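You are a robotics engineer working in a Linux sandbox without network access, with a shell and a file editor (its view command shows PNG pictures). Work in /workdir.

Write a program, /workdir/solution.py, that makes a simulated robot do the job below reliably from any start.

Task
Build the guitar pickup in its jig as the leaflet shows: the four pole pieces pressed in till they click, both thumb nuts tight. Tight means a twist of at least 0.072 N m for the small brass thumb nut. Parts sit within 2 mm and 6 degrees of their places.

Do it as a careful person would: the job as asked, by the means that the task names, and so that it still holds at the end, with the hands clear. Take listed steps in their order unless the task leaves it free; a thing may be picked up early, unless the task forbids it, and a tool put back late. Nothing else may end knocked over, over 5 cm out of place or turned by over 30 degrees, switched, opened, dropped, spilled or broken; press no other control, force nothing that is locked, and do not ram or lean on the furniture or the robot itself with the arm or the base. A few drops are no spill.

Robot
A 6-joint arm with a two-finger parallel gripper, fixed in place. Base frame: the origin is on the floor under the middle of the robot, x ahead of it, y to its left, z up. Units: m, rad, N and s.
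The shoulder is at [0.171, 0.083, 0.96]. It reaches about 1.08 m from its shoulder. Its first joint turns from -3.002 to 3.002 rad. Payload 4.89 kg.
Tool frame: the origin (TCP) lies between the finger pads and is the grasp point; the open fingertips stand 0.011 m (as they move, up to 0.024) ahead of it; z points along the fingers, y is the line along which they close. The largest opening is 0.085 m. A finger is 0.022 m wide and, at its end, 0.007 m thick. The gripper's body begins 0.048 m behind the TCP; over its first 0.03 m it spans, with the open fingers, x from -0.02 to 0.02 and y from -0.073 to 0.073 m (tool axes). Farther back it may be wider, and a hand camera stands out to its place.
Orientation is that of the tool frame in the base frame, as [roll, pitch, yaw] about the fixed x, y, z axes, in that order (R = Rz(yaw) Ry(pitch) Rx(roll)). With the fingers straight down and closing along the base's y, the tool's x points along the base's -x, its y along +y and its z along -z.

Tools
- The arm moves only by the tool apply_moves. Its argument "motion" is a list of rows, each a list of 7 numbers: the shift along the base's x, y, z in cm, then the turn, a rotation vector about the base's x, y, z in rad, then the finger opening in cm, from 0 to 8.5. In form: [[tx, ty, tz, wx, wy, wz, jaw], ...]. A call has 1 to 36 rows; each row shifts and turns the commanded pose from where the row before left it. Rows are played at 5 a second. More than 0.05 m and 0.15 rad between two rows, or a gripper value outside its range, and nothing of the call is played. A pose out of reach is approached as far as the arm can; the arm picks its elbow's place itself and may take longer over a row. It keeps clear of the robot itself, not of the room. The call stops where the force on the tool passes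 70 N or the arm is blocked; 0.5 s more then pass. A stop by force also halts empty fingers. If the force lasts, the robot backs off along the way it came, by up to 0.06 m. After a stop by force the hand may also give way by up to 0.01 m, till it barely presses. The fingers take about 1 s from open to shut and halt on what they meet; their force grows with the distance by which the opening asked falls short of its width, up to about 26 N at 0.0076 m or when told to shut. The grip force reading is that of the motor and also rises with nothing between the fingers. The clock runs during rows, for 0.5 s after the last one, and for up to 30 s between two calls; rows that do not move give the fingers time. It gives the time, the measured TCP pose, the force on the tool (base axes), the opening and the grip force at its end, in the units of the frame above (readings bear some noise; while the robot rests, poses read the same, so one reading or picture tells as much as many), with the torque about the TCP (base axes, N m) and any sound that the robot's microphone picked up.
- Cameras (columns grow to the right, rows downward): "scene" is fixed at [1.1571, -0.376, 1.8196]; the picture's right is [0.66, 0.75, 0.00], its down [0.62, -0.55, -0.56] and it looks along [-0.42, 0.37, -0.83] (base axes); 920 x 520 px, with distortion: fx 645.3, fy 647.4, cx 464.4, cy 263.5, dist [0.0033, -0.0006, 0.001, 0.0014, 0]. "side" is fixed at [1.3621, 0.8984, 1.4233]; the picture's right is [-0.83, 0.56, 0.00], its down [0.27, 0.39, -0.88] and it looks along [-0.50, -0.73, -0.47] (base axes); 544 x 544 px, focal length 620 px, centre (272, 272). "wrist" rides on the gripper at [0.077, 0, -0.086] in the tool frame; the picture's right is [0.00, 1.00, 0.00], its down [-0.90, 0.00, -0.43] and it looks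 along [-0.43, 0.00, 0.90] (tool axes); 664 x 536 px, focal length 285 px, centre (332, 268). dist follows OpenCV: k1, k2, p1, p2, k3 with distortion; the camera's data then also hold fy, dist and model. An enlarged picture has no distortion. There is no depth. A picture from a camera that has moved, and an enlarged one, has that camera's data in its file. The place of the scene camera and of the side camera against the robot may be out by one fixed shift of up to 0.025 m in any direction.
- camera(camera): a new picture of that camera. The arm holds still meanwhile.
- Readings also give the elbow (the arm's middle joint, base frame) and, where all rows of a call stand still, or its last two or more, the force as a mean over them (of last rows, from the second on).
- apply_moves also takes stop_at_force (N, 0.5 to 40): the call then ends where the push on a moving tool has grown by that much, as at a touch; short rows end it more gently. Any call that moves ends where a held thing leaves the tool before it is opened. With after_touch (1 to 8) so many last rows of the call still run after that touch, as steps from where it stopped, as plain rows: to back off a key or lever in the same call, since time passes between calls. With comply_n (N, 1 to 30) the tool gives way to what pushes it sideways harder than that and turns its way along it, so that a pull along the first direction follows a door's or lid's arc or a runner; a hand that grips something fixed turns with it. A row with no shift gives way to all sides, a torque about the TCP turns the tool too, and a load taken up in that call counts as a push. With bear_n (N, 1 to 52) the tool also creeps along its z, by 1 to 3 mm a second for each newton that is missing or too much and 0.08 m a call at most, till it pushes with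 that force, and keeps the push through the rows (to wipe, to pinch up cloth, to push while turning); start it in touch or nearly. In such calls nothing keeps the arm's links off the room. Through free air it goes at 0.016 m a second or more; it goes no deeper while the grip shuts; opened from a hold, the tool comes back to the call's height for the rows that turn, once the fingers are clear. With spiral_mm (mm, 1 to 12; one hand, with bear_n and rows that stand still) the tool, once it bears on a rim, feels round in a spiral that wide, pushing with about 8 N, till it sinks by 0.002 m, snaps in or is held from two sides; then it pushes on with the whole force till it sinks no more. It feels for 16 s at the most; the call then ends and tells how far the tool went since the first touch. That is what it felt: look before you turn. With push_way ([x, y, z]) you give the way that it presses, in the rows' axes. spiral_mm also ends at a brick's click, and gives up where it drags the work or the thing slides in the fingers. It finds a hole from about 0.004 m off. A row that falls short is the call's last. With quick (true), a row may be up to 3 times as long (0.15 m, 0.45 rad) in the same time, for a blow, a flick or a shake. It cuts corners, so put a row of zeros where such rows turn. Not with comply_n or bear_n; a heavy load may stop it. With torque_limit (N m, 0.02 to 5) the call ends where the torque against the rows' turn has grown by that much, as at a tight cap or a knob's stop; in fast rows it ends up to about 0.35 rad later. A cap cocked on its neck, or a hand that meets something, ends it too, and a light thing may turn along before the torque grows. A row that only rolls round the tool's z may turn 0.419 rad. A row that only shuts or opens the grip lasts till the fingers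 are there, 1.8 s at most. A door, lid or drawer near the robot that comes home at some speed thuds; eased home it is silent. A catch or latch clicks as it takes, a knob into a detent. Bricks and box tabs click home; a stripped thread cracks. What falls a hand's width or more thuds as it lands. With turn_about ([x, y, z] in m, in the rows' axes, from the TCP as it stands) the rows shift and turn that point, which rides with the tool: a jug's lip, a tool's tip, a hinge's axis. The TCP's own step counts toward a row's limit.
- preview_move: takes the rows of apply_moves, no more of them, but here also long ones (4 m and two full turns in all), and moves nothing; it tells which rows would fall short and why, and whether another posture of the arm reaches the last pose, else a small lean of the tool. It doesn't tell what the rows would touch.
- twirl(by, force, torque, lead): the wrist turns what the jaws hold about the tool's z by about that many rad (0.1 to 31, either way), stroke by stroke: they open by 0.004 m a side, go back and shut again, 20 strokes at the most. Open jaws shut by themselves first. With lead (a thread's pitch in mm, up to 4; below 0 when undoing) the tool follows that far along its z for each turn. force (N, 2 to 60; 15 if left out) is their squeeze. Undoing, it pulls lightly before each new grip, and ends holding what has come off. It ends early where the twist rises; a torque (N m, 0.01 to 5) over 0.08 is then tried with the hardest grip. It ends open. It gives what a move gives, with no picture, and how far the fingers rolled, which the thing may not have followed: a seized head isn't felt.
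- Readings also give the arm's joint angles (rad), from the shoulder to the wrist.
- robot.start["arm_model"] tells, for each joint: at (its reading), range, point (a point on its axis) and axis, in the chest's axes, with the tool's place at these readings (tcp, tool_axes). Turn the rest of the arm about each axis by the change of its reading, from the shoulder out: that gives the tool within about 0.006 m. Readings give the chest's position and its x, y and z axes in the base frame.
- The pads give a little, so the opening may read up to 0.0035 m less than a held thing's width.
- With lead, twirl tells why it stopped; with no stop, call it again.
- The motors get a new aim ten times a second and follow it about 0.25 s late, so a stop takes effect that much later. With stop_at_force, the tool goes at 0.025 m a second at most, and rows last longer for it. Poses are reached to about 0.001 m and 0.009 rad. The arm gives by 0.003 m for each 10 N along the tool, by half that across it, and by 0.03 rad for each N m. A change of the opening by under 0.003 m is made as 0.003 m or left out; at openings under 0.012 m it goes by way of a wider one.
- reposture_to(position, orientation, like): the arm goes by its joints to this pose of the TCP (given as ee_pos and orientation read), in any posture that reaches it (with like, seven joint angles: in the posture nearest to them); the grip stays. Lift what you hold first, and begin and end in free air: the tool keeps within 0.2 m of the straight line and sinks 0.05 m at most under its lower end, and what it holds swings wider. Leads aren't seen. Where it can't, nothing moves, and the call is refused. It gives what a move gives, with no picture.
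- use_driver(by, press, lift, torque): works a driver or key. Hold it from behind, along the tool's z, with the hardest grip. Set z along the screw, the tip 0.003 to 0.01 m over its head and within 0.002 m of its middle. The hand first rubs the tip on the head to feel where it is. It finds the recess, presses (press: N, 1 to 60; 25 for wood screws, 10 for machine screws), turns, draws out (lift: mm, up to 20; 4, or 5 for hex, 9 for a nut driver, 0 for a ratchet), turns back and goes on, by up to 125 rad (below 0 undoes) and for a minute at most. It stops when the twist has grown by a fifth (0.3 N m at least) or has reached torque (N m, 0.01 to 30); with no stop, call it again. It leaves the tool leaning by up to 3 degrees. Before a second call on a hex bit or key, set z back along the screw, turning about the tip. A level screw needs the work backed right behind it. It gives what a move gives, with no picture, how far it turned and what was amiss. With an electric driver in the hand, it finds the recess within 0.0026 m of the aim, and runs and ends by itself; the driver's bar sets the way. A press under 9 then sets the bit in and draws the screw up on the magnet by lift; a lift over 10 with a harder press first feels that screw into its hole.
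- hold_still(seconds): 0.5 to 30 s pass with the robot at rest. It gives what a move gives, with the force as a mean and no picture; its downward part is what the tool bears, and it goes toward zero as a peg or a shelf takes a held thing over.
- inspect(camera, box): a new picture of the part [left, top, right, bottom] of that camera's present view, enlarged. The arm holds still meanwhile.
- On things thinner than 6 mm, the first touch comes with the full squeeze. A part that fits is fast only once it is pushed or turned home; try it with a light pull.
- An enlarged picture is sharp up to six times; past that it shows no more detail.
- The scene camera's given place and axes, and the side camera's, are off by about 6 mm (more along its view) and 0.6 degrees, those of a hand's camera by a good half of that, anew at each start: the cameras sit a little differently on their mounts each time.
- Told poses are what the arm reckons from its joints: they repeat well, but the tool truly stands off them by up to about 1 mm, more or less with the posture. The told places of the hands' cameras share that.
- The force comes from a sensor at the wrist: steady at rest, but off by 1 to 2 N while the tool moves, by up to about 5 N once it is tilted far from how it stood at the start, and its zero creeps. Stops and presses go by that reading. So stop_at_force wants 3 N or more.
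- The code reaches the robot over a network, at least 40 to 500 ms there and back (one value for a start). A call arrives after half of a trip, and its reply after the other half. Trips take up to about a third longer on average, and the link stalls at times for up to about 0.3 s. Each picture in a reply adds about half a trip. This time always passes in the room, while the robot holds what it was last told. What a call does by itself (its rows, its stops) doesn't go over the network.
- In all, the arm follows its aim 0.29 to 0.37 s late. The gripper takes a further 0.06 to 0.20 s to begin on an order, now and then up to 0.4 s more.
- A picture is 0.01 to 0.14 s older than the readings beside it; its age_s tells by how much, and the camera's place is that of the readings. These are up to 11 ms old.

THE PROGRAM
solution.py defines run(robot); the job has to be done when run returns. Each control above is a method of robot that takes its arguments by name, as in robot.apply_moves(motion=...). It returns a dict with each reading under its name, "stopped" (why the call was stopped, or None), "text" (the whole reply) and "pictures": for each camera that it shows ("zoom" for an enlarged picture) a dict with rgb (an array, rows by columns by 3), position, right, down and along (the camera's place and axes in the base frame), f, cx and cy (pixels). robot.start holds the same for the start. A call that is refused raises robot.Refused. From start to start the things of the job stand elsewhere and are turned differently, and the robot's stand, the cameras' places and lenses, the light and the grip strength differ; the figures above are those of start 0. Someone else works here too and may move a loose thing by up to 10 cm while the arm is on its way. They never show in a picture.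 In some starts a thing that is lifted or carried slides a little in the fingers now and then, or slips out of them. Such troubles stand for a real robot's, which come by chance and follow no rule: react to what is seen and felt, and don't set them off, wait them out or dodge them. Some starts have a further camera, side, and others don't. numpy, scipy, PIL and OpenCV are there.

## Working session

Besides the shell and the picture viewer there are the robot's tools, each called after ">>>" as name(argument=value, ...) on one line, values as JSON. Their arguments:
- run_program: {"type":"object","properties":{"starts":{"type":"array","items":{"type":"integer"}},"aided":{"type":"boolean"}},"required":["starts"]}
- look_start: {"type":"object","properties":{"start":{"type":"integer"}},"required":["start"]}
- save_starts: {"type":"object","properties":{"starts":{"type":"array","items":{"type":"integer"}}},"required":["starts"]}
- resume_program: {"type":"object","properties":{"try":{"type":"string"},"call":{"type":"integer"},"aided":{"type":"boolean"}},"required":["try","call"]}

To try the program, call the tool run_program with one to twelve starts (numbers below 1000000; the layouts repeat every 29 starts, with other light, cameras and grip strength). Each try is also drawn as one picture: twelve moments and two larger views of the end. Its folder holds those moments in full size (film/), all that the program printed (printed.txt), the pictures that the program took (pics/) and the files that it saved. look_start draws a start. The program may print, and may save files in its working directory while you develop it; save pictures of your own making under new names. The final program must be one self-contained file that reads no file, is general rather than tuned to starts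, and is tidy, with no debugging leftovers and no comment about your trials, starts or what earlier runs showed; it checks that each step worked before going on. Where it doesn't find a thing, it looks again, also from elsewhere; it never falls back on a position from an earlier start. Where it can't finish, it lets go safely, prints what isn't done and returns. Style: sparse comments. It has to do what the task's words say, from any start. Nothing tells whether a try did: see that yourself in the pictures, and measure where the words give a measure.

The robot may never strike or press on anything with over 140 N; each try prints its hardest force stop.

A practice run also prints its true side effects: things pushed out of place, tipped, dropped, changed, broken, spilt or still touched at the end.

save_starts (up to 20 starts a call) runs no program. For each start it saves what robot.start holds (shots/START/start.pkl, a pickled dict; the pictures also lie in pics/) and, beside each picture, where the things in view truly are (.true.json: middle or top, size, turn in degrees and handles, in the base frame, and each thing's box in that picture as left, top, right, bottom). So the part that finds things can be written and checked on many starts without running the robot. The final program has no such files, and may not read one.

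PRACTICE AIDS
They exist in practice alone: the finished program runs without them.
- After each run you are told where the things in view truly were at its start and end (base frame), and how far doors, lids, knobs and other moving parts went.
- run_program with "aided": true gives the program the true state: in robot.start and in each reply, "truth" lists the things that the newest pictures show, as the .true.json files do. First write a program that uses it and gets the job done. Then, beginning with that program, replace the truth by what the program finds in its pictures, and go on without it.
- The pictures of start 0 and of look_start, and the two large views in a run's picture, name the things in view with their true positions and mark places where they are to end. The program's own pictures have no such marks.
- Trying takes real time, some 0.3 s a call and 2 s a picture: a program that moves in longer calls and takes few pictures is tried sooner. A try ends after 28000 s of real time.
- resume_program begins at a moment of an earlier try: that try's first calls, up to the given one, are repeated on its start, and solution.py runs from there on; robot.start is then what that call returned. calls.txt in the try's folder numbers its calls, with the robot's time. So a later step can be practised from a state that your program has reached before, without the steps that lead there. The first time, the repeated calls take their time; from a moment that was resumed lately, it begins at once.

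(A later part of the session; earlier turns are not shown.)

>>> run_program(starts=[0])

```text
start 0: the program ran to its end; ended at 95 s after 71 calls; force stops 0; side effects: none; picture: runs/005_start0/film.png
truly, at the start (base frame, m): studded base plate middle [0.814, 0.177, 0.875], turned 89.0 degrees; copper coil middle [0.723, 0.175, 0.865], turned -7.0 degrees; red fibre plate middle [0.851, -0.103, 0.868], turned 58.0 degrees; cream pickup cover middle [0.906, 0.199, 0.871], turned 46.0 degrees; wooden mounting ring middle [0.721, -0.118, 0.871], turned -90.0 degrees; steel pole piece middle [0.75, 0.119, 0.877], turned -90.0 degrees; steel pole piece middle [0.75, 0.083, 0.877], turned -90.0 degrees; steel pole piece middle [0.75, 0.047, 0.877], turned -90.0 degrees; steel pole piece middle [0.75, 0.011, 0.877], turned -90.0 degrees; small brass thumb nut middle [0.835, -0.213, 0.867], turned -14.0 degrees; small brass thumb nut middle [0.801, -0.248, 0.867], turned 121.0 degrees
truly, at the end (base frame, m): studded base plate middle [0.814, 0.177, 0.875], turned 89.0 degrees; copper coil middle [0.723, 0.175, 0.865], turned -7.0 degrees; red fibre plate middle [0.851, -0.103, 0.868], turned 58.0 degrees; cream pickup cover middle [0.906, 0.199, 0.871], turned 46.0 degrees; wooden mounting ring middle [0.721, -0.118, 0.871], turned -90.0 degrees; steel pole piece middle [0.75, 0.119, 0.877], turned -90.0 degrees; steel pole piece middle [0.75, 0.083, 0.877], turned -90.0 degrees; steel pole piece middle [0.75, 0.047, 0.877], turned -90.0 degrees; steel pole piece middle [0.75, 0.011, 0.877], turned -90.0 degrees; small brass thumb nut middle [0.835, -0.213, 0.867], turned -14.0 degrees; small brass thumb nut middle [0.801,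 -0.248, 0.867], turned 121.0 degrees; inner bass tuning key middle [0.977, -0.282, 0.896], turned to 0.0 degrees (shut 0.0, open 360.0); outer bass tuning key middle [0.963, -0.234, 0.896], turned to 0.0 degrees (shut 0.0, open 360.0); inner bass string post middle [1.005, -0.274, 0.923], turned to 0.0 degrees (shut 0.0, open 360.0); outer bass string post middle [0.991, -0.226, 0.923], turned to 0.0 degrees (shut 0.0, open 360.0); outer treble string post middle [1.016, -0.219, 0.923], turned to -0.0 degrees (shut 0.0, open 360.0)
truly, parts that move: inner bass tuning key turns from 0 (shut) to 360 (open) degrees: 0 at the start, 0 to 0 on the way, 0 at the end; outer bass tuning key turns from 0 (shut) to 360 (open) degrees: 0 at the start, 0 to 0 on the way, 0 at the end; inner bass string post turns from 0 (shut) to 360 (open) degrees: 0 at the start, 0 to 0 on the way, 0 at the end; outer bass string post turns from 0 (shut) to 360 (open) degrees: 0 at the start, 0 to 0 on the way, 0 at the end; outer treble string post turns from 0 (shut) to 360 (open) degrees: -0 at the start, -0 to -0 on the way, -0 at the end
asked; the commanded pose now lies on the row's line, as far along as the tool got
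t: 82.9
ee_pos: [0.7193, -0.33, 0.8841]
orientation: [3.142, 0.0, 3.141]
force: [-0.3, 0.1, 0.9]
moment: [0.01, -0.01, 0.0]
finger_gap: 0.0203
finger_force: 0.1
joint angles: [-0.648, 0.684, 0.0, 1.316, 2.0, 1.571, -0.646]
elbow: [0.2792, -0.156, 1.2891]
joints allow a turn about the tool's z of: [3.665, -2.269]
chest position: [-0.0001, -0.0, 0.9601]
chest axes: [[1.0, 0.0, 0.0], [0.0, 1.0, 0.0], [0.0, 0.0, 1.0]]
stopped in row 8: the force on the tool changed by as much as was asked; the commanded pose now lies on the row's line, as far along as the tool got
[0. 0. 0.] t 84.2 pos [ 719.4 -330.   884.1] err [0.1 0.  0. ] rot [-0.41  0.   -0.59] F [-0.1, 0.0, 0.5] [-0.2, 0.01, 0.52] gap 0.0203 None
[ 0.  0. -1.] t 85.5 pos [ 719.4 -330.   884.1] err [0.1 0.  1. ] rot [-0.41  0.   -0.59] F [-0.1, 0.1, 2.9] [-0.35, 0.09, 2.8] gap 0.0203 None
[ 0.  0. 10.] t 86.8 pos [ 719.4 -329.7  893.2] err [0.1 0.3 0.1] rot [-0.41  0.   -0.59] F [-0.2, -0.2, 0.2] [-0.16, -0.08, 0.33] gap 0.0203 None
[0.  0.  6.9] t 88.7 pos [ 719.4 -329.9  900. ] err [0.1 0.1 0. ] rot [-0.41  0.   -0.59] F [-0.2, -0.2, -0.1] [-0.23, -0.12, -0.14] gap 0.0 None
[  0.   0. -40.] t 91.0 pos [ 719.3 -330.   883.8] err [ 0.   0.  23.8] rot [-0.41  0.   -0.59] F [-0.3, -0.1, 0.5] None gap 0.0 stopped in row 9: the force on the tool changed by as much as was asked; the commanded pose now lies on the row's line, as far along as the tool got
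t: 91.0
ee_pos: [0.7193, -0.33, 0.8838]
orientation: [3.142, 0.0, 3.141]
force: [-0.3, -0.1, 0.5]
moment: [0.0, -0.05, 0.02]
finger_gap: 0.0
finger_force: 19.3
joint angles: [-0.648, 0.684, 0.0, 1.316, 2.0, 1.571, -0.646]
elbow: [0.2792, -0.156, 1.2891]
joints allow a turn about the tool's z of: [3.665, -2.269]
chest position: [-0.0001, -0.0, 0.9601]
chest axes: [[1.0, 0.0, 0.0], [0.0, 1.0, 0.0], [0.0, 0.0, 1.0]]
stopped in row 9: the force on the tool changed by as much as was asked; the commanded pose now lies on the row's line, as far along as the tool got
[0. 0. 0.] t 92.3 pos [ 719.4 -330.   883.8] err [0.1 0.  0. ] rot [-0.41  0.   -0.59] F [-0.4, 0.0, 0.4] [-0.5, 0.02, 0.48] gap 0.0 None
[ 0.  0. -1.] t 93.6 pos [ 719.4 -330.   883.8] err [0.1 0.  1. ] rot [-0.41  0.   -0.59] F [-0.5, 0.3, 2.9] [-0.61, 0.17, 2.73] gap 0.0 None
[ 0.  0. 10.] t 94.9 pos [ 719.1 -329.8  892.3] err [-0.2  0.2 -0.5] rot [-0.41  0.   -0.59] F [-0.3, -0.3, -0.3] [-0.28, -0.24, 0.06] gap 0.0 None
```

```bash
cd /workdir; grep '^\[' runs/005_start0/printed.txt | cut -c1-170 | sed 's/  */ /g' | head -62
```

```text
[ 256.9 -13.9 -170.5] t 2.5 pos [ 720. -329.7 1029.5] err [ 0. 0.3 -0.5] rot [ 0.59 -0. -0.41] F [-0.5, 0.0, -0.1] [0.59, -0.23, -0.29] gap 0.0853 None
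[ 0. 0. -100.] t 4.2 pos [ 720.1 -330.1 930.3] err [ 0.1 -0.1 0.3] rot [ 0.59 -0. -0.41] F [-0.1, 0.0, 0.4] [0.26, -0.26, -0.22] gap 0.0853 None
[0. 0. 0.] t 5.5 pos [ 720.1 -330.1 930.3] err [ 0.1 -0.1 0.3] rot [ 0.59 -0. -0.41] F [-0.1, -0.3, 0.2] [-0.06, -0.13, 0.23] gap 0.0853 None
[0. 0. 0.] t 6.8 pos [ 720.1 -330.1 930.3] err [ 0.1 -0.1 0.3] rot [ 0.59 -0. -0.41] F [0.0, -0.1, 0.3] [-0.08, -0.13, 0.25] gap 0.0853 None
[0.3 0. 0. ] t 7.9 pos [ 720.1 -330.1 930.3] err [-0.2 -0.1 0.3] rot [ 0.59 -0. -0.41] F [-0.2, 0.1, 0.1] None gap 0.0853 None
[0.3 0. 0. ] t 9.0 pos [ 720.1 -330.1 930.3] err [-0.5 -0.1 0.3] rot [ 0.59 -0. -0.41] F [-0.1, -0.2, 0.1] None gap 0.0853 None
[0.3 0. 0. ] t 10.1 pos [ 720.4 -329.3 930.2] err [-0.5 0.7 0.2] rot [ 0.59 -0. -0.41] F [0.0, 0.1, 0.0] None gap 0.0853 None
[0.3 0. 0. ] t 11.2 pos [ 721.5 -330. 930.2] err [0.3 0. 0.2] rot [ 0.59 -0. -0.41] F [-0.1, -0.4, 0.2] None gap 0.0853 None
[-0.3 0. 0. ] t 12.3 pos [ 721.5 -330. 930.3] err [0.6 0. 0.3] rot [ 0.59 -0. -0.41] F [0.0, 0.1, -0.1] None gap 0.0853 None
[-0.3 0. 0. ] t 13.3 pos [ 720.5 -329.5 930.3] err [-0.1 0.5 0.3] rot [ 0.59 -0. -0.41] F [-0.2, 0.2, 0.0] None gap 0.0853 None
[-0.3 0. 0. ] t 14.4 pos [ 719.9 -330. 930.2] err [-0.4 0. 0.2] rot [ 0.59 -0. -0.41] F [0.0, 0.1, 0.1] None gap 0.0853 None
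[-0.3 0. 0. ] t 15.5 pos [ 719.9 -330. 930.2] err [-0.1 0. 0.2] rot [ 0.59 -0. -0.41] F [-0.1, -0.1, 0.0] None gap 0.0853 None
[2. 0. 0.] t 16.6 pos [ 721.4 -330. 930.2] err [-0.6 0. 0.2] rot [ 0.59 -0. -0.41] F [-0.2, 0.2, -0.1] None gap 0.0853 None
[-2. 0. 0.] t 17.7 pos [ 720. -330.1 930.3] err [ 0. -0.1 0.3] rot [ 0.59 -0. -0.41] F [0.1, 0.1, -0.1] None gap 0.0853 None
[0. 0.3 0. ] t 18.8 pos [ 720. -330.1 930.2] err [ 0. -0.4 0.2] rot [ 0.59 -0. -0.41] F [0.1, 0.1, -0.1] None gap 0.0853 None
[0. 0.3 0. ] t 19.9 pos [ 719.2 -329.5 929.5] err [-0.8 -0.1 -0.5] rot [ 0.59 -0. -0.41] F [0.0, 0.2, 0.0] None gap 0.0853 None
[0. 0.3 0. ] t 21.0 pos [ 719.9 -328.7 929.4] err [-0.1 0.4 -0.6] rot [ 0.59 -0. -0.41] F [-0.3, 0.1, 0.0] None gap 0.0853 None
[0. 0.3 0. ] t 22.1 pos [ 719.9 -328.7 929.4] err [-0.1 0.1 -0.6] rot [ 0.59 -0. -0.41] F [0.0, -0.1, -0.1] None gap 0.0853 None
[ 0. -0.3 0. ] t 23.2 pos [ 719.9 -328.7 929.4] err [-0.1 0.4 -0.6] rot [ 0.59 -0. -0.41] F [0.0, 0.2, 0.0] None gap 0.0853 None
[ 0. -0.3 0. ] t 24.3 pos [ 719.9 -328.7 929.4] err [-0.1 0.7 -0.6] rot [ 0.59 -0. -0.41] F [0.0, 0.1, 0.0] None gap 0.0853 None
[ 0. -0.3 0. ] t 25.4 pos [ 719.4 -329.5 929.7] err [-0.6 0.2 -0.3] rot [ 0.59 -0. -0.41] F [0.0, 0.1, 0.0] None gap 0.0853 None
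[ 0. -0.3 0. ] t 26.5 pos [ 720. -330.2 929.5] err [ 0. -0.2 -0.5] rot [ 0.59 -0. -0.41] F [-0.1, 0.1, -0.2] None gap 0.0853 None
[0. 2. 0.] t 27.6 pos [ 719.8 -327.4 929.4] err [-0.2 0.6 -0.6] rot [ 0.59 -0. -0.41] F [0.0, -0.1, -0.2] None gap 0.0853 None
[ 0. -2. 0.] t 28.7 pos [ 719.4 -329.9 929.7] err [-0.6 0.1 -0.3] rot [ 0.59 -0. -0.41] F [0.3, 0.2, 0.2] None gap 0.0853 None
[0. 0. 0.3] t 29.8 pos [ 719.4 -329.9 929.7] err [-0.6 0.1 -0.6] rot [ 0.59 -0. -0.41] F [0.3, 0.1, 0.2] None gap 0.0853 None
[0. 0. 0.3] t 30.9 pos [ 719.2 -329.7 930.8] err [-0.8 0.3 0.2] rot [ 0.59 -0. -0.41] F [0.2, 0.1, 0.0] None gap 0.0853 None
[0. 0. 0.3] t 31.9 pos [ 719.2 -329.7 930.8] err [-0.8 0.3 -0.1] rot [ 0.59 -0. -0.41] F [0.1, 0.2, 0.2] None gap 0.0853 None
[0. 0. 0.3] t 33.0 pos [ 719.2 -329.7 930.8] err [-0.8 0.3 -0.4] rot [ 0.59 -0. -0.41] F [0.2, 0.1, 0.1] None gap 0.0853 None
[ 0. 0. -0.3] t 34.2 pos [ 719.2 -329.7 930.8] err [-0.8 0.3 -0.1] rot [ 0.59 -0. -0.41] F [0.0, 0.2, 0.1] None gap 0.0853 None
[ 0. 0. -0.3] t 35.3 pos [ 719.2 -329.7 930.8] err [-0.8 0.3 0.2] rot [ 0.59 -0. -0.41] F [0.2, 0.0, 0.1] None gap 0.0853 None
[ 0. 0. -0.3] t 36.4 pos [ 719.2 -329.7 930.8] err [-0.8 0.3 0.5] rot [ 0.59 -0. -0.41] F [0.2, 0.0, 0.1] None gap 0.0853 None
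[ 0. 0. -0.3] t 37.5 pos [ 719.3 -330. 929.7] err [-0.7 0. -0.3] rot [ 0.59 -0. -0.41] F [-0.1, 0.0, 0.1] None gap 0.0853 None
[0. 0. 2.] t 38.6 pos [ 719.3 -329.9 931.6] err [-0.7 0.1 -0.4] rot [ 0.59 -0. -0.41] F [-0.2, 0.2, -0.1] None gap 0.0853 None
[ 0. 0. -2.] t 39.7 pos [ 719.5 -329.7 929.7] err [-0.5 0.3 -0.3] rot [ 0.59 -0. -0.41] F [0.0, 0.2, 0.2] None gap 0.0853 None
[0. 0. 0.] t 40.8 pos [ 719.5 -329.7 929.8] err [-0.5 0.3 -0.2] rot [-2.41 0. -0.41] F [0.2, 0.0, 0.3] None gap 0.0853 None
[0. 0. 0.] t 41.9 pos [ 719.5 -329.7 929.8] err [-0.5 0.3 -0.2] rot [-5.41 0. -0.41] F [0.0, 0.2, 0.3] None gap 0.0853 None
[0. 0. 0.] t 43.0 pos [ 719.5 -329.7 929.8] err [-0.5 0.3 -0.2] rot [-2.41 0. -0.41] F [-0.1, 0.3, 0.2] None gap 0.0853 None
[0. 0. 0.] t 44.0 pos [ 719.5 -329.7 929.8] err [-0.5 0.3 -0.2] rot [ 0.59 -0. -0.41] F [0.0, 0.3, 0.3] None gap 0.0853 None
[0. 0. 0.] t 45.1 pos [ 719.5 -329.7 929.8] err [-0.5 0.3 -0.2] rot [ 0.59 -3. -0.41] F [0.2, 0.2, 0.3] None gap 0.0853 None
[0. 0. 0.] t 46.2 pos [ 719.5 -329.7 929.8] err [-0.5 0.3 -0.2] rot [ 0.59 -6. -0.41] F [0.0, 0.2, 0.2] None gap 0.0853 None
[0. 0. 0.] t 47.3 pos [ 719.5 -329.7 929.8] err [-0.5 0.3 -0.2] rot [ 0.59 -3. -0.41] F [-0.1, 0.2, 0.1] None gap 0.0853 None
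[0. 0. 0.] t 48.4 pos [ 719.5 -329.7 929.8] err [-0.5 0.3 -0.2] rot [ 0.59 -0. -0.41] F [-0.2, 0.2, 0.2] None gap 0.0853 None
[0. 0. 0.] t 49.5 pos [ 719.5 -329.7 929.8] err [-0.5 0.3 -0.2] rot [ 0.59 0. -3.41] F [0.0, 0.1, 0.2] None gap 0.0853 None
[0. 0. 0.] t 50.6 pos [ 719.5 -329.7 929.8] err [-0.5 0.3 -0.2] rot [-0.59 -0. 2.59] F [0.3, -0.1, 0.2] None gap 0.0853 None
[0. 0. 0.] t 51.7 pos [ 719.5 -329.7 929.8] err [-0.5 0.3 -0.2] rot [-0.41 -0. -3.59] F [0.1, -0.1, 0.1] None gap 0.0853 None
[0. 0. 0.] t 52.8 pos [ 719.5 -329.7 929.9] err [-0.5 0.3 -0.1] rot [-0.41 0. -0.59] F [0.0, 0.0, 0.2] None gap 0.0853 None
[ 0. 0. -30.] t 54.7 pos [ 719.1 -329.9 900.1] err [-0.9 0.1 0.1] rot [-0.41 0. -0.59] F [-0.3, 0.3, 0.1] [-0.16, 0.01, 0.1] gap 0.0853 None
[ 0. 0. -40.] t 58.2 pos [ 719.9 -330.4 870.9] err [-0.1 -0.4 10.9] rot [-0.41 0. -0.59] F [-0.3, -0.3, 0.6] None gap 0.0853 stopped in row 15: the force on the to
[0. 0. 0.] t 59.5 pos [ 719.9 -330.4 870.9] err [0. 0. 0.] rot [-0.41 0. -0.59] F [-0.3, -0.2, 0.2] [-0.28, -0.15, 0.31] gap 0.0853 None
[ 0. 0. -1.] t 60.8 pos [ 719.4 -330. 870.9] err [-0.5 0.4 1. ] rot [-0.41 0. -0.59] F [-0.3, 0.0, 2.9] [-0.07, -0.31, 2.62] gap 0.0853 None
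[ 0. 0. 10.] t 62.1 pos [ 719.4 -329.9 880. ] err [-0.5 0.5 0.1] rot [-0.41 0. -0.59] F [-0.4, 0.2, -0.2] [-0.38, 0.19, -0.1] gap 0.0853 None
[ 0. 0. 20.1] t 64.0 pos [ 719.5 -329.9 899.7] err [-0.4 0.5 -0.3] rot [-0.41 0. -0.59] F [-0.2, -0.1, 0.2] [-0.18, -0.24, 0.23] gap 0.0603 None
[ 0. 0. -40.] t 66.7 pos [ 719.1 -330.1 878.9] err [-0.8 0.3 18.9] rot [-0.41 0. -0.59] F [-0.4, -0.1, 0.7] None gap 0.0603 stopped in row 11: the force on the to
[0. 0. 0.] t 68.0 pos [ 719.2 -330.1 878.9] err [0.1 0. 0. ] rot [-0.41 0. -0.59] F [-0.3, -0.2, 0.4] [-0.37, -0.14, 0.59] gap 0.0603 None
[ 0. 0. -1.] t 69.3 pos [ 719.2 -330.1 878.9] err [0.1 0. 1. ] rot [-0.41 0. -0.59] F [-0.4, -0.1, 2.8] [-0.41, -0.01, 2.71] gap 0.0603 None
[ 0. 0. 10.] t 70.6 pos [ 719.2 -329.7 888.3] err [0.1 0.4 0.4] rot [-0.41 0. -0.59] F [-0.1, 0.0, -0.3] [-0.31, -0.03, 0.08] gap 0.0603 None
[ 0. 0. 12.1] t 72.5 pos [ 719.3 -329.9 899.9] err [ 0.2 0.2 -0.1] rot [-0.41 0. -0.59] F [-0.4, 0.0, -0.2] [-0.43, -0.05, -0.19] gap 0.0403 None
[ 0. 0. -40.] t 74.9 pos [ 719.6 -330.1 882.7] err [ 0.5 0. 22.7] rot [-0.41 0. -0.59] F [-0.3, -0.2, 0.8] None gap 0.0403 stopped in row 9: the force on the too
[0. 0. 0.] t 76.2 pos [ 719.6 -330.1 882.7] err [0. 0. 0.] rot [-0.41 0. -0.59] F [-0.4, -0.2, 0.3] [-0.28, -0.01, 0.36] gap 0.0403 None
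[ 0. 0. -1.] t 77.5 pos [ 719.6 -330.2 882.6] err [ 0. -0.1 0.9] rot [-0.41 0. -0.59] F [-0.3, 0.0, 2.8] [-0.45, 0.05, 2.48] gap 0.0403 None
[ 0. 0. 10.] t 78.8 pos [ 719.8 -330.1 891. ] err [ 0.2 0. -0.7] rot [-0.41 0. -0.59] F [-0.2, -0.1, -0.1] [-0.36, -0.02, -0.03] gap 0.0403 None
[0. 0. 8.3] t 80.6 pos [ 719.5 -330.2 899.4] err [-0.1 -0.1 -0.6] rot [-0.41 0. -0.59] F [-0.3, -0.3, -0.1] [-0.35, -0.17, -0.04] gap 0.0203 None
```

```bash
cd /workdir; cat > solution.py <<'E'
import numpy as np, os, sys, pickle, time
from scipy.spatial.transform import Rotation as Rot
np.set_printoptions(precision=2,suppress=True,linewidth=150)
down=Rot.from_euler('xyz',[np.pi,0,np.pi])
def run(robot):
    st=robot.start
    cmd=np.array(st['ee_pos']); Rc=Rot.from_euler('xyz',st['orientation'])
    log=[]
    def mv(d,w=(0,0,0),jaw=3,still=1,n=None,tag='',**k):
        nonlocal st,cmd,Rc
        d=np.array(d,float); w=np.array(w,float)
        n=n or int(max(np.ceil(np.linalg.norm(d)/0.045),np.ceil(np.linalg.norm(w)/0.14),1))
        st=robot.apply_moves(motion=[[*(d/n*100),*(w/n),jaw]]*n+[[0,0,0,0,0,0,jaw]]*still,**k)
        cmd=cmd+d; Rc=Rot.from_rotvec(w)*Rc
        R=Rot.from_euler('xyz',st['orientation'])
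        log.append((tag,cmd.copy(),Rc.as_rotvec(),np.array(st['ee_pos']),(R*Rc.inv()).as_rotvec(),st['joint angles'],d,w))
    mv(np.array([0.80,0.0825,1.0])-cmd,(down*Rc.inv()).as_rotvec())
    mv([0,0,-0.05])
    for ax in range(3):
        for s in [0.15]*20+[-0.15]*14:
            d=np.zeros(3);d[ax]=s/1000; mv(d,tag=f'ramp{ax}')
    for ax in range(3):
        for s in [2]*12+[-2]*12:
            d=np.zeros(3);d[ax]=s/1000; mv([0,0,0],d,tag=f'rot{ax}')
    rng=np.random.default_rng(0)
    c0=cmd.copy()
    for i in range(60):
        mv(c0+rng.uniform(-0.004,0.004,3)-cmd,tag='rand')
    for i in range(12):
        mv(c0+rng.uniform(-0.02,0.02,3)-cmd,tag='away'); mv(c0-cmd,tag='back')
    pickle.dump(log,open('log.pkl','wb'))
E
```

```text
(no output)
```

>>> run_program(starts=[0])

```text
start 0: the program ran to its end; ended at 287 s after 260 calls; force stops 0; side effects: none; picture: runs/006_start0/film.png
truly, at the start (base frame, m): studded base plate middle [0.814, 0.177, 0.875], turned 89.0 degrees; copper coil middle [0.723, 0.175, 0.865], turned -7.0 degrees; red fibre plate middle [0.851, -0.103, 0.868], turned 58.0 degrees; cream pickup cover middle [0.906, 0.199, 0.871], turned 46.0 degrees; wooden mounting ring middle [0.721, -0.118, 0.871], turned -90.0 degrees; steel pole piece middle [0.75, 0.119, 0.877], turned -90.0 degrees; steel pole piece middle [0.75, 0.083, 0.877], turned -90.0 degrees; steel pole piece middle [0.75, 0.047, 0.877], turned -90.0 degrees; steel pole piece middle [0.75, 0.011, 0.877], turned -90.0 degrees; small brass thumb nut middle [0.835, -0.213, 0.867], turned -14.0 degrees; small brass thumb nut middle [0.801, -0.248, 0.867], turned 121.0 degrees
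truly, at the end (base frame, m): studded base plate middle [0.814, 0.177, 0.875], turned 89.0 degrees; copper coil middle [0.723, 0.175, 0.865], turned -7.0 degrees; red fibre plate middle [0.851, -0.103, 0.868], turned 58.0 degrees; cream pickup cover middle [0.906, 0.199, 0.871], turned 46.0 degrees; wooden mounting ring middle [0.721, -0.118, 0.871], turned -90.0 degrees; steel pole piece middle [0.75, 0.119, 0.877], turned -90.0 degrees; steel pole piece middle [0.75, 0.083, 0.877], turned -90.0 degrees; steel pole piece middle [0.75, 0.047, 0.877], turned -90.0 degrees; steel pole piece middle [0.75, 0.011, 0.877], turned -90.0 degrees; small brass thumb nut middle [0.835, -0.213, 0.867], turned -14.0 degrees; small brass thumb nut middle [0.801, -0.248, 0.867], turned 121.0 degrees; cross-head screwdriver middle [1.05, -0.027, 0.872], turned 10.0 degrees; tin face plate middle [1.03, 0.24, 0.86], turned -88.0 degrees; outer bass tuning key middle [0.963, -0.234, 0.896], turned to 0.0 degrees (shut 0.0, open 360.0); outer bass string post middle [0.991, -0.226, 0.923], turned to 0.0 degrees (shut 0.0, open 360.0); outer treble string post middle [1.016, -0.219, 0.923], turned to -0.0 degrees (shut 0.0, open 360.0)
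truly, parts that move: outer bass tuning key turns from 0 (shut) to 360 (open) degrees: 0 at the start, 0 to 0 on the way, 0 at the end; outer bass string post turns from 0 (shut) to 360 (open) degrees: 0 at the start, 0 to 0 on the way, 0 at the end; outer treble string post turns from 0 (shut) to 360 (open) degrees: -0 at the start, -0 to -0 on the way, -0 at the end
```

```bash
cd /workdir; python3 -c "
import pickle,numpy as np
np.set_printoptions(precision=1,suppress=True,linewidth=170)
L=pickle.load(open('runs/006_start0/log.pkl','rb'))
c0=L[1][1]
for ax in range(3):
    r=[l for l in L if l[0]==f'ramp{ax}']
    print('ramp',ax); last=None
    for l in r:
        m=(l[3]-c0)*1000
        if last is None or np.abs(m-last).max()>0.15: print('  cmd %.2f'%((l[1]-c0)[ax]*1000),m,l[4]*1000,l[5])
        last=m
for ax in range(3):
    r=[l for l in L if l[0]==f'rot{ax}']
    print('rot',ax,np.array([l[4][ax]*1000 for l in r])); print('   maxposerr',np.abs([(l[3]-l[1])*1000 for l in r]).max(0))
r=[l for l in L if l[0]=='rand']
e=np.array([(l[3]-l[1])*1000 for l in r]);d=np.array([l[6]*1000 for l in r])
print(e.mean(0),np.round(e.std(0),2).tolist(),np.abs(e).max(0),[round(np.corrcoef(e[:,i],d[:,i])[0,1],2) for i in range(3)])
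print(np.sort(np.array([(l[3]-c0)[1]*1000 for l in r])))
print(np.array([(l[3]-l[1])*1000 for l in L if l[0]=='back']).T)
"
```

```text
ramp 0
  cmd 0.15 [-0.3  0.7  0.2] [ 1.6 -2.  -0.4] [-0.07, 0.644, 0.0, 1.206, 1.85, 1.569, -0.068]
  cmd 1.20 [0.5 0.2 0.3] [ 1.6 -0.  -0.4] [-0.07, 0.646, 0.0, 1.203, 1.848, 1.569, -0.07]
  cmd 1.50 [1.1 0.8 0.2] [ 1.6 -0.  -0.4] [-0.068, 0.648, 0.0, 1.199, 1.848, 1.569, -0.068]
  cmd 0.90 [0.5 0.2 0.4] [ 1.6 -2.  -0.4] [-0.07, 0.646, 0.0, 1.203, 1.848, 1.569, -0.07]
ramp 1
  cmd 0.15 [0.5 0.2 0.3] [ 1.6 -2.  -0.4] [-0.07, 0.646, 0.0, 1.203, 1.848, 1.569, -0.07]
  cmd 0.45 [0.2 1.6 0.4] [ 1.6 -0.  -0.4] [-0.068, 0.646, 0.0, 1.203, 1.848, 1.569, -0.068]
  cmd 2.55 [0.4 3.1 0.3] [ 1.6 -2.  -0.4] [-0.066, 0.646, 0.0, 1.203, 1.848, 1.569, -0.066]
  cmd 2.10 [0.2 1.6 0.4] [ 1.6 -2.  -0.4] [-0.068, 0.646, 0.0, 1.203, 1.848, 1.569, -0.068]
ramp 2
  cmd 0.15 [0.2 1.6 0.4] [ 1.6 -2.  -0.4] [-0.068, 0.646, 0.0, 1.203, 1.848, 1.569, -0.068]
  cmd 1.20 [0.3 1.5 1.6] [ 1.6 -2.  -0.4] [-0.068, 0.644, 0.0, 1.201, 1.847, 1.569, -0.068]
  cmd 2.70 [0.4 1.5 2.4] [ 1.6 -2.  -0.4] [-0.068, 0.644, 0.0, 1.199, 1.845, 1.569, -0.068]
  cmd 2.25 [0.2 1.6 1.5] [ 1.6 -0.  -0.4] [-0.068, 0.644, 0.0, 1.201, 1.847, 1.569, -0.068]
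rot 0 [-0.4 -2.4 -4.4 -6.4  3.6  1.6 -0.4 -2.4 -4.4 -6.4  4.6  2.6  4.6  6.6 -4.4 -2.4 -0.4  1.6  3.6  5.6 -4.4 -2.4 -0.4  1.6]
   maxposerr [0.7 0.9 0.6]
rot 1 [-4. -6. -8.  3.  1. -1. -3. -5. -7.  2.  0. -2.  0.  2.  4. -2.  0.  2.  4.  6. -4. -2.  0.  2.]
   maxposerr [0.8 0.9 0.3]
rot 2 [-1.4 -3.4  2.6  0.6 -1.4 -3.4 -5.4  1.6 -0.4 -2.4 -4.4  2.6  4.6 -2.4 -0.4  1.6  3.6 -3.4 -1.4  0.6  2.6  4.6 -1.6  0.4]
   maxposerr [0.8 0.5 0.2]
[-0.8  0.1 -0. ] [0.33, 0.4, 0.3] [1.6 0.9 0.7] [np.float64(-0.25), np.float64(0.03), np.float64(-0.34)]
[-2.5 -2.3 -2.1 -1.7 -1.4 -1.3 -1.  -1.  -1.  -0.8 -0.6 -0.6 -0.6 -0.5 -0.2 -0.2 -0.1 -0.  -0.   0.1  0.1  0.3  0.5  0.6  0.7  0.9  0.9  1.   1.   1.2  1.4  1.5  1.9
  1.9  2.3  2.6  2.7  2.8  2.8  2.8  3.1  3.3  3.4  3.5  3.7  3.7  3.7  3.9  4.   4.1  4.1  4.1  4.1  4.4  4.6  4.7  5.   5.2  5.3  5.3]
[[-1.1 -0.9 -1.2 -1.1 -1.1 -0.3 -0.5 -1.1 -1.1 -0.5 -0.9 -0.7]
 [-0.1  0.  -0.6 -0.2 -0.5 -0.1 -0.2 -0.7 -0.8 -0.3 -0.4 -0.4]
 [ 0.1  0.1  0.  -0.1  0.  -0.1  0.  -0.2  0.3  0.4  0.1  0.1]]
```

```bash
cd /workdir; python3 -c "
import pickle,numpy as np,cv2
from scipy.spatial.transform import Rotation as Rot
np.set_printoptions(precision=4,suppress=True,linewidth=170)
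ims=[]
for i in range(29):
    d=pickle.load(open(f'shots/{i}/start.pkl','rb'));w=d['pictures']['wrist']
    R=Rot.from_euler('xyz',d['orientation']).as_matrix()
    if i<8: print(R.T@(w['position']-d['ee_pos']),R.T@w['right'],R.T@w['along'],w['f'],w['cx'],w['cy'])
    ims.append(w['rgb'][...,::-1])
cv2.imwrite('tmp/a.png',np.vstack([np.hstack([cv2.resize(x,None,fx=.45,fy=.45,interpolation=cv2.INTER_AREA) for x in ims[j*6:j*6+6]]) for j in range(4)]))
"
```

```text
[ 0.0767  0.0002 -0.0853] [ 0.0005  1.     -0.0008] [-0.4292  0.0009  0.9032] 284.7 332.0 268.0
[ 0.0764 -0.0002 -0.0856] [-0.0012  1.      0.002 ] [-0.4281 -0.0024  0.9038] 284.7 332.0 268.0
[ 0.0768  0.0001 -0.0851] [-0.0001  1.     -0.0001] [-0.4306  0.0001  0.9026] 284.7 332.0 268.0
[ 0.0767 -0.0002 -0.0853] [-0.0007  1.      0.0009] [-0.4289 -0.0011  0.9034] 284.7 332.0 268.0
[ 0.0772 -0.     -0.0854] [ 0.0004  1.     -0.    ] [-0.43    0.0001  0.9028] 284.7 332.0 268.0
[ 0.0774 -0.0002 -0.0852] [-0.0005  1.     -0.0022] [-0.429   0.0019  0.9034] 284.7 332.0 268.0
[ 0.0766  0.0002 -0.0851] [-0.0001  1.     -0.0009] [-0.4296  0.0008  0.903 ] 284.7 332.0 268.0
[ 0.0764 -0.     -0.0853] [ 0.0005  1.     -0.0009] [-0.4302  0.001   0.9027] 284.7 332.0 268.0
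```

View /workdir/tmp/a.png

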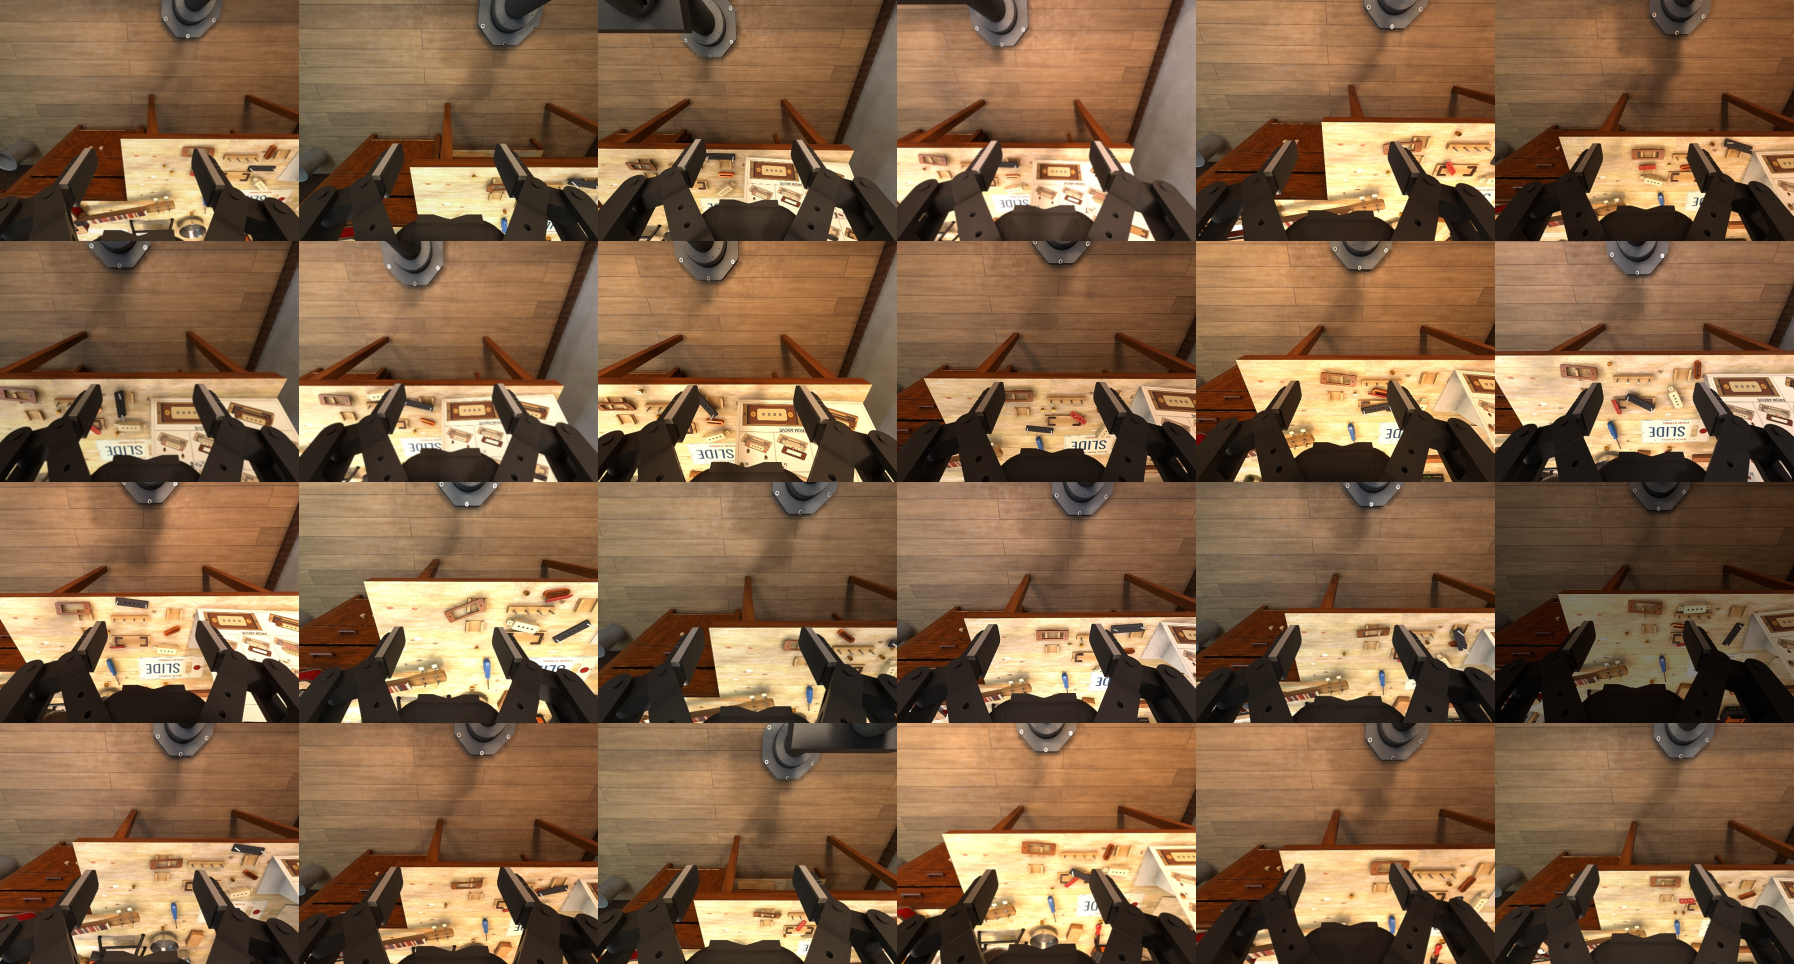

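```bash
cd /workdir; cat > dev.py <<'E'
import numpy as np, pickle, time
from scipy.spatial.transform import Rotation as Rot
DOWN=Rot.from_euler('xyz',[np.pi,0,np.pi])
class D:
    def __init__(s,robot):
        s.r=robot; s.st=robot.start; s.p=np.array(s.st['ee_pos']); s.R=Rot.from_euler('xyz',s.st['orientation']); s.yaw=0; s.jaw=8.5; s.log=[]
    def go(s,p,yaw=None,tilt=(0,0),jaw=None,still=1):
        if jaw is not None: s.jaw=jaw
        yaw=s.yaw if yaw is None else yaw
        R=Rot.from_euler('z',yaw)*DOWN*Rot.from_euler('xy',tilt)
        d=np.array(p)-s.p
        t0=(Rot.from_euler('z',s.yaw)*DOWN).inv()*s.R
        n=int(max(np.ceil(np.linalg.norm(d)/0.045),np.ceil((abs(yaw-s.yaw)+(t0.inv()*Rot.from_euler('xy',tilt)).magnitude())/0.14),1))
        rows=[];prev=s.R
        for k in range(1,n+1):
            a=k/n
            Rk=Rot.from_euler('z',s.yaw+(yaw-s.yaw)*a)*DOWN*Rot.from_rotvec(t0.as_rotvec()*(1-a)+Rot.from_euler('xy',tilt).as_rotvec()*a)
            rows.append([*(d/n*100),*(Rk*prev.inv()).as_rotvec(),s.jaw]);prev=Rk
        rows+=[[0,0,0,0,0,0,s.jaw]]*still
        while rows:
            s.st=s.r.apply_moves(motion=rows[:36]); rows=rows[36:]
        s.p=np.array(p,float);s.R=R;s.yaw=yaw
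    def pic(s,tag,box=None):
        t=time.time()
        r=s.r.camera(camera='wrist') if box is None else s.r.inspect(camera='wrist',box=[int(round(b)) for b in box])
        p=dict(list(r['pictures'].values())[0]); p.update(tag=tag,st={k:v for k,v in s.st.items() if k not in('pictures','truth','text')},truth=r.get('truth'),box=box,cmd=(s.p.copy(),s.R.as_matrix()))
        s.log.append(p); print(tag,round(time.time()-t,2),s.st['t'])
    def look(s,tag,P,size):
        c=s.p+s.R.apply([.077,0,-.0855]); a=s.R.apply([-.4297,0,.903]); r=s.R.apply([0,1,0]); dn=np.cross(a,r)
        d=np.array(P)-c; z=d@a; u=332+284.7*(d@r)/z; v=268+284.7*(d@dn)/z; h=min(332,max(56,size*284.7/z/2))
        u=np.clip(u,h,664-h); v=np.clip(v,h*.807,536-h*.807)
        s.pic(tag,[u-h,v-h*.807,u+h,v+h*.807])
    def save(s): pickle.dump(s.log,open('log.pkl','wb'))
E
cat > solution.py <<'E'
import sys; sys.path.insert(0,'/workdir')
from dev import *
def run(robot):
    t0=time.time()
    d=D(robot)
    d.go([0.6,0,1.2])
    jig=np.array([0.85,-0.085,0.865])
    for yaw in (0,-1.57,-2.8,1.57,0.8):
        c=Rot.from_euler('z',yaw).apply([0.04,0,0])
        d.go(jig+c+[-0.03,0,0.13],yaw); d.pic('cal')
        d.look('calz',jig+[-0.04,0,0],0.25)
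    for tilt in ((0.4,0),(-0.4,0),(0,0.4),(0,-0.4)):
        d.go(jig+[0,0,0.13],0,tilt); d.look('calz',jig+[-0.04,0,0],0.25)
    P={'base':([0.731,0.053,0.88],.15),'coil':([0.801,-0.074,0.865],.1),'fibre':([0.906,-0.008,0.866],.1),'cover':([0.835,0.08,0.871],.15),'ring':([0.753,-0.236,0.87],.16),'nut':([0.912,-0.198,0.867],.05),'rack':([0.75,-0.085,0.87],.17),'jig':(jig,.18),'rest':([0.835,-0.245,0.865],.1)}
    for yaw,off in ((0,-0.01),(1.57,0.0),(-1.57,0.0)):
        for k,(p,s) in P.items():
            if yaw<0 and p[1]>0: continue
            c=Rot.from_euler('z',yaw).apply([off,0,0])
            d.go([p[0]+c[0],p[1]+c[1],0.95],yaw); d.look(k,p,s)
    d.go([0.95,-0.1,1.0],0)
    for jaw in (8.5,6,4.6,3,2.2,1.4,0.6,0):
        d.go(d.p,jaw=jaw,still=5); d.pic('fing')
        if jaw in(8.5,3,0): d.pic('fingz',[332-166,250,332+166,518] if jaw>5 else [332-83,270,332+83,404])
    d.save(); print(time.time()-t0)
E
```

```text
(no output)
```

>>> run_program(starts=[1], aided=true)

```text
start 1: the program ran to its end; ended at 121 s after 94 calls; force stops 0; side effects: none; picture: runs/007_start1/film.png
truly, at the start (base frame, m): studded base plate middle [0.731, 0.053, 0.885], turned 77.0 degrees; copper coil middle [0.801, -0.074, 0.865], turned -54.0 degrees; red fibre plate middle [0.906, -0.008, 0.866], turned -27.0 degrees; cream pickup cover middle [0.835, 0.08, 0.871], turned -93.0 degrees; wooden mounting ring middle [0.753, -0.236, 0.87], turned -88.0 degrees; steel pole piece middle [0.75, -0.031, 0.877], turned -90.0 degrees; steel pole piece middle [0.75, -0.067, 0.877], turned -90.0 degrees; steel pole piece middle [0.75, -0.103, 0.877], turned -90.0 degrees; steel pole piece middle [0.75, -0.139, 0.877], turned -90.0 degrees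; small brass thumb nut middle [0.912, -0.198, 0.867], turned -169.0 degrees; small brass thumb nut middle [0.703, -0.347, 0.867], turned 110.0 degrees
truly, at the end (base frame, m): studded base plate middle [0.731, 0.053, 0.885], turned 77.0 degrees; copper coil middle [0.801, -0.074, 0.865], turned -54.0 degrees; red fibre plate middle [0.906, -0.008, 0.866], turned -27.0 degrees; cream pickup cover middle [0.835, 0.08, 0.871], turned -93.0 degrees; wooden mounting ring middle [0.753, -0.236, 0.87], turned -88.0 degrees; steel pole piece middle [0.75, -0.031, 0.877], turned -90.0 degrees; steel pole piece middle [0.75, -0.067, 0.877], turned -90.0 degrees; steel pole piece middle [0.75, -0.103, 0.877], turned -90.0 degrees; steel pole piece middle [0.75, -0.139, 0.877], turned -90.0 degrees; small brass thumb nut middle [0.912, -0.198, 0.867], turned -169.0 degrees; small brass thumb nut middle [0.703, -0.347, 0.867], turned 110.0 degrees; cross-head screwdriver middle [1.05, -0.177, 0.872], turned 10.0 degrees; tin face plate middle [1.03, 0.09, 0.86], turned -88.0 degrees; bench dog middle [1.145, -0.23, 0.849], turned -90.0 degrees; outer treble tuning key middle [1.043, -0.361, 0.896], turned to -0.0 degrees (shut 0.0, open 360.0); outer bass tuning key middle [0.964, -0.384, 0.896], turned to 0.0 degrees (shut 0.0, open 360.0)
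truly, parts that move: outer bass tuning key turns from 0 (shut) to 360 (open) degrees: 0 at the start, 0 to 0 on the way, 0 at the end; outer treble tuning key turns from 0 (shut) to 360 (open) degrees: -0 at the start, -0 to -0 on the way, -0 at the end; inner bass tuning key turns from 0 (shut) to 360 (open) degrees: 0 at the start, 0 to 0 on the way, 0 at the end; inner treble tuning key turns from 0 (shut) to 360 (open) degrees: -0 at the start, -0 to -0 on the way, -0 at the end
cal 0.92 5.9
calz 0.62 5.9
cal 0.68 9.9
calz 0.57 9.9
cal 1.13 13.4
calz 0.56 13.4
cal 0.96 21.3
calz 0.64 21.3
cal 0.63 24.1
calz 0.59 24.1
calz 0.9 27.6
calz 0.63 30.1
calz 0.59 32.2
calz 0.96 34.8
base 0.64 37.2
coil 0.66 39.5
fibre 0.9 41.4
cover 0.63 43.3
ring 0.61 46.4
nut 0.64 48.4
rack 0.58 50.8
jig 1.28 52.7
rest 0.8 54.8
base 1.0 58.5
coil 0.68 60.6
fibre 0.69 62.7
cover 1.08 64.6
ring 0.62 67.6
nut 0.85 69.7
rack 0.61 72.2
jig 0.64 74.2
rest 0.92 76.3
coil 0.91 82.2
fibre 0.71 84.2
ring 0.62 86.9
nut 0.85 89.1
rack 0.67 91.6
jig 0.64 93.5
rest 1.03 95.6
fing 1.07 101.3
fingz 0.76 101.3
fing 0.72 104.4
fing 0.98 107.1
fing 0.66 109.8
fingz 0.73 109.8
fing 0.73 112.7
fing 0.74 115.4
fing 0.73 117.9
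fing 1.07 120.5
fingz 0.69 120.5
110.71548318862915
```

```bash
cd /workdir; cat > cal0.py <<'E'
import pickle,numpy as np,cv2,sys,time,itertools
from scipy.spatial.transform import Rotation as Rot
from scipy.optimize import least_squares
np.set_printoptions(precision=3,suppress=True,linewidth=170)
L=pickle.load(open(sys.argv[1],'rb'))
for l in L[:3]:
    R=Rot.from_euler('xyz',l['st']['orientation']).as_matrix()
    print(1000*R.T@(l['position']-l['st']['ee_pos']),R.T@l['along'],l['f'],l['cx'],l['cy'],l['box'])
a=np.array([Rot.from_euler('xyz',l['st']['orientation']).inv().apply(l['position']-l['st']['ee_pos']) for l in L])*1000
print(a.mean(0),a.std(0))
a=np.array([Rot.from_euler('xyz',l['st']['orientation']).inv().apply(l['along']) for l in L])
print(a.mean(0).tolist(),a.std(0).tolist())
sift=cv2.SIFT_create(1500,contrastThreshold=0.01)
V=[l for l in L if not l['tag'].startswith('fing')]
for v in V:
    g=cv2.cvtColor(v['rgb'],cv2.COLOR_RGB2GRAY)
    k,d=sift.detectAndCompute(cv2.GaussianBlur(g,(0,0),0.7),None)
    v['k']=np.array([p.pt for p in k]);v['d']=d;v['s']=np.array([p.size for p in k])
    v['R']=Rot.from_matrix(np.array([v['right'],v['down'],v['along']]).T).as_matrix()
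    v['n']=np.c_[(v['k']+0.5-[v['cx'],v['cy']])/v['f'],np.ones(len(k))]
def plane(v,n,x,z):
    R=v['R']@Rot.from_rotvec(x[3:6]/1000).as_matrix(); c=v['position']+v['R']@x[:3]/1000
    r=n@R.T
    return c+r*((z-c[2])/r[:,2])[:,None]
M=[]
bf=cv2.BFMatcher()
for i,j in itertools.combinations(range(len(V)),2):
    a,b=V[i],V[j]
    if np.linalg.norm(a['position']-b['position'])<0.01: continue
    m=[p for p,q in bf.knnMatch(a['d'],b['d'],k=2) if p.distance<0.8*q.distance]
    if not m: continue
    ia=[p.queryIdx for p in m];ib=[p.trainIdx for p in m]
    d=plane(a,a['n'][ia],np.zeros(6),.86)-plane(b,b['n'][ib],np.zeros(6),.86)
    ok=np.linalg.norm(d,axis=1)<0.015
    if ok.sum()>=8: M.append((i,j,a['n'][ia][ok],b['n'][ib][ok]))
def fit(M,name):
    def res(x): return np.concatenate([((plane(V[i],a,x,x[6]/1000)-plane(V[j],b,x,x[6]/1000))[:,:2]*1000).ravel() for i,j,a,b in M]+[x[:6]/10])
    x=np.r_[np.zeros(6),860]
    for s in (2,.5,.2): x=least_squares(res,x,loss='cauchy',f_scale=s).x
    r=res(x); print(name,len(M),len(r)//2,x,'med',np.median(abs(r)))
    return x
x=fit(M,'all')
fit([m for m in M if V[m[0]]['tag']=='calz'==V[m[1]]['tag']],'calz')
fit([m for m in M if V[m[0]]['tag']=='calz'==V[m[1]]['tag'] and m[1]<10],'calz-yaw')
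fit([m for m in M if V[m[0]]['tag']=='cal'==V[m[1]]['tag']],'cal')
fit([m for m in M if m[0]>13],'close')
for i,j,a,b in M:
    if V[i]['tag']==V[j]['tag'] and (i in(1,3) or i>13):
        d=(plane(V[i],a,x,x[6]/1000)-plane(V[j],b,x,x[6]/1000))[:,:2]*1000
        m=np.median(d,0); print(i,j,V[i]['tag'],len(a),m,np.median(abs(d-m),0))
E
python3 cal0.py runs/007_start1/log.pkl
```

```text
[ 76.7    -0.057 -85.5  ] [-0.43  -0.002  0.903] 284.7 332.0 268.0 None
[ 76.8    -0.057 -85.7  ] [-0.431 -0.002  0.903] 546.3 332.0 448.4 [np.float64(159.41136691652306), np.float64(34.52989817088772), np.float64(504.5886330834768), np.float64(313.08795196761946)]
[ 76.486   0.269 -85.223] [-0.431 -0.001  0.903] 284.7 332.0 268.0 None
[ 76.875  -0.186 -85.368] [0.298 0.296 0.235]
[-0.4296995690890993, -0.0008331845457342786, 0.9029854517799365] [0.0012577978880169993, 0.0009903977012373979, 0.0005935139479027383]
all 370 15825 [ -1.028  -1.293   1.578  -0.117   1.856  -4.344 859.701] med 0.3926810659831692
calz 36 4899 [ -1.265  -1.29    2.409  -0.179   2.91   -4.307 860.832] med 0.35278549282419247
calz-yaw 10 1321 [  0.654  -8.816  64.347   2.399 -20.166  38.835 918.203] med 0.4131115600333468
cal 10 1030 [   3.796    0.031   46.712   -2.485 -104.019  217.469  942.18 ] med 0.46223058716356874
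close 71 1417 [ -3.717 -15.865  25.47   -1.86    3.851  -2.951 831.998] med 0.355508345036764
1 3 calz 149 [-0.053  0.109] [0.204 0.695]
1 5 calz 92 [ 0.065 -0.043] [0.208 0.401]
1 7 calz 145 [ 0.097 -0.139] [0.358 0.566]
1 9 calz 197 [ 0.168 -0.37 ] [0.268 0.521]
1 10 calz 242 [0.047 0.377] [0.156 0.501]
1 11 calz 209 [-0.007 -0.339] [0.165 0.66 ]
1 12 calz 274 [-0.014  0.065] [0.281 0.3  ]
1 13 calz 162 [-0.128 -0.222] [0.345 0.437]
3 5 calz 161 [ 0.238 -0.203] [0.291 0.64 ]
3 7 calz 87 [0.13  0.043] [0.153 0.926]
3 9 calz 107 [ 0.109 -0.131] [0.187 0.774]
3 10 calz 184 [0.135 0.116] [0.209 0.241]
3 11 calz 68 [ 0.069 -0.016] [0.268 0.97 ]
3 12 calz 126 [-0.06  -0.044] [0.204 0.8  ]
3 13 calz 51 [ 0.017 -0.086] [0.173 0.398]
14 23 base 19 [-0.247  0.21 ] [0.071 0.475]
15 24 coil 11 [-0.464 -0.094] [0.111 0.103]
15 32 coil 10 [-0.31   0.122] [1.881 0.564]
16 25 fibre 25 [-0.161 -0.128] [0.371 0.516]
16 33 fibre 18 [0.559 0.451] [0.778 2.973]
17 26 cover 22 [-0.153 -0.125] [0.093 0.575]
18 27 ring 39 [-0.577 -0.468] [0.115 0.48 ]
18 34 ring 37 [-0.182 -0.155] [0.15  0.485]
19 35 nut 20 [ 4.028 -0.002] [3.911 2.121]
20 29 rack 31 [-0.003 -0.078] [0.151 0.416]
20 36 rack 44 [ 0.226 -0.157] [0.156 0.537]
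21 30 jig 30 [-0.102 -0.066] [0.2   0.665]
21 37 jig 23 [0.103 0.244] [0.178 0.264]
22 38 rest 17 [-0.245  0.339] [0.089 0.528]
24 32 coil 18 [0.061 0.233] [0.208 0.469]
25 33 fibre 20 [-0.121  4.341] [1.272 4.378]
27 34 ring 45 [ 0.272 -0.04 ] [0.124 0.193]
28 35 nut 10 [ 4.072 -7.581] [6.87  3.057]
29 36 rack 28 [0.035 0.085] [0.127 0.465]
30 37 jig 39 [0.131 0.244] [0.325 2.493]
31 38 rest 8 [-0.087  0.613] [0.106 0.206]
```

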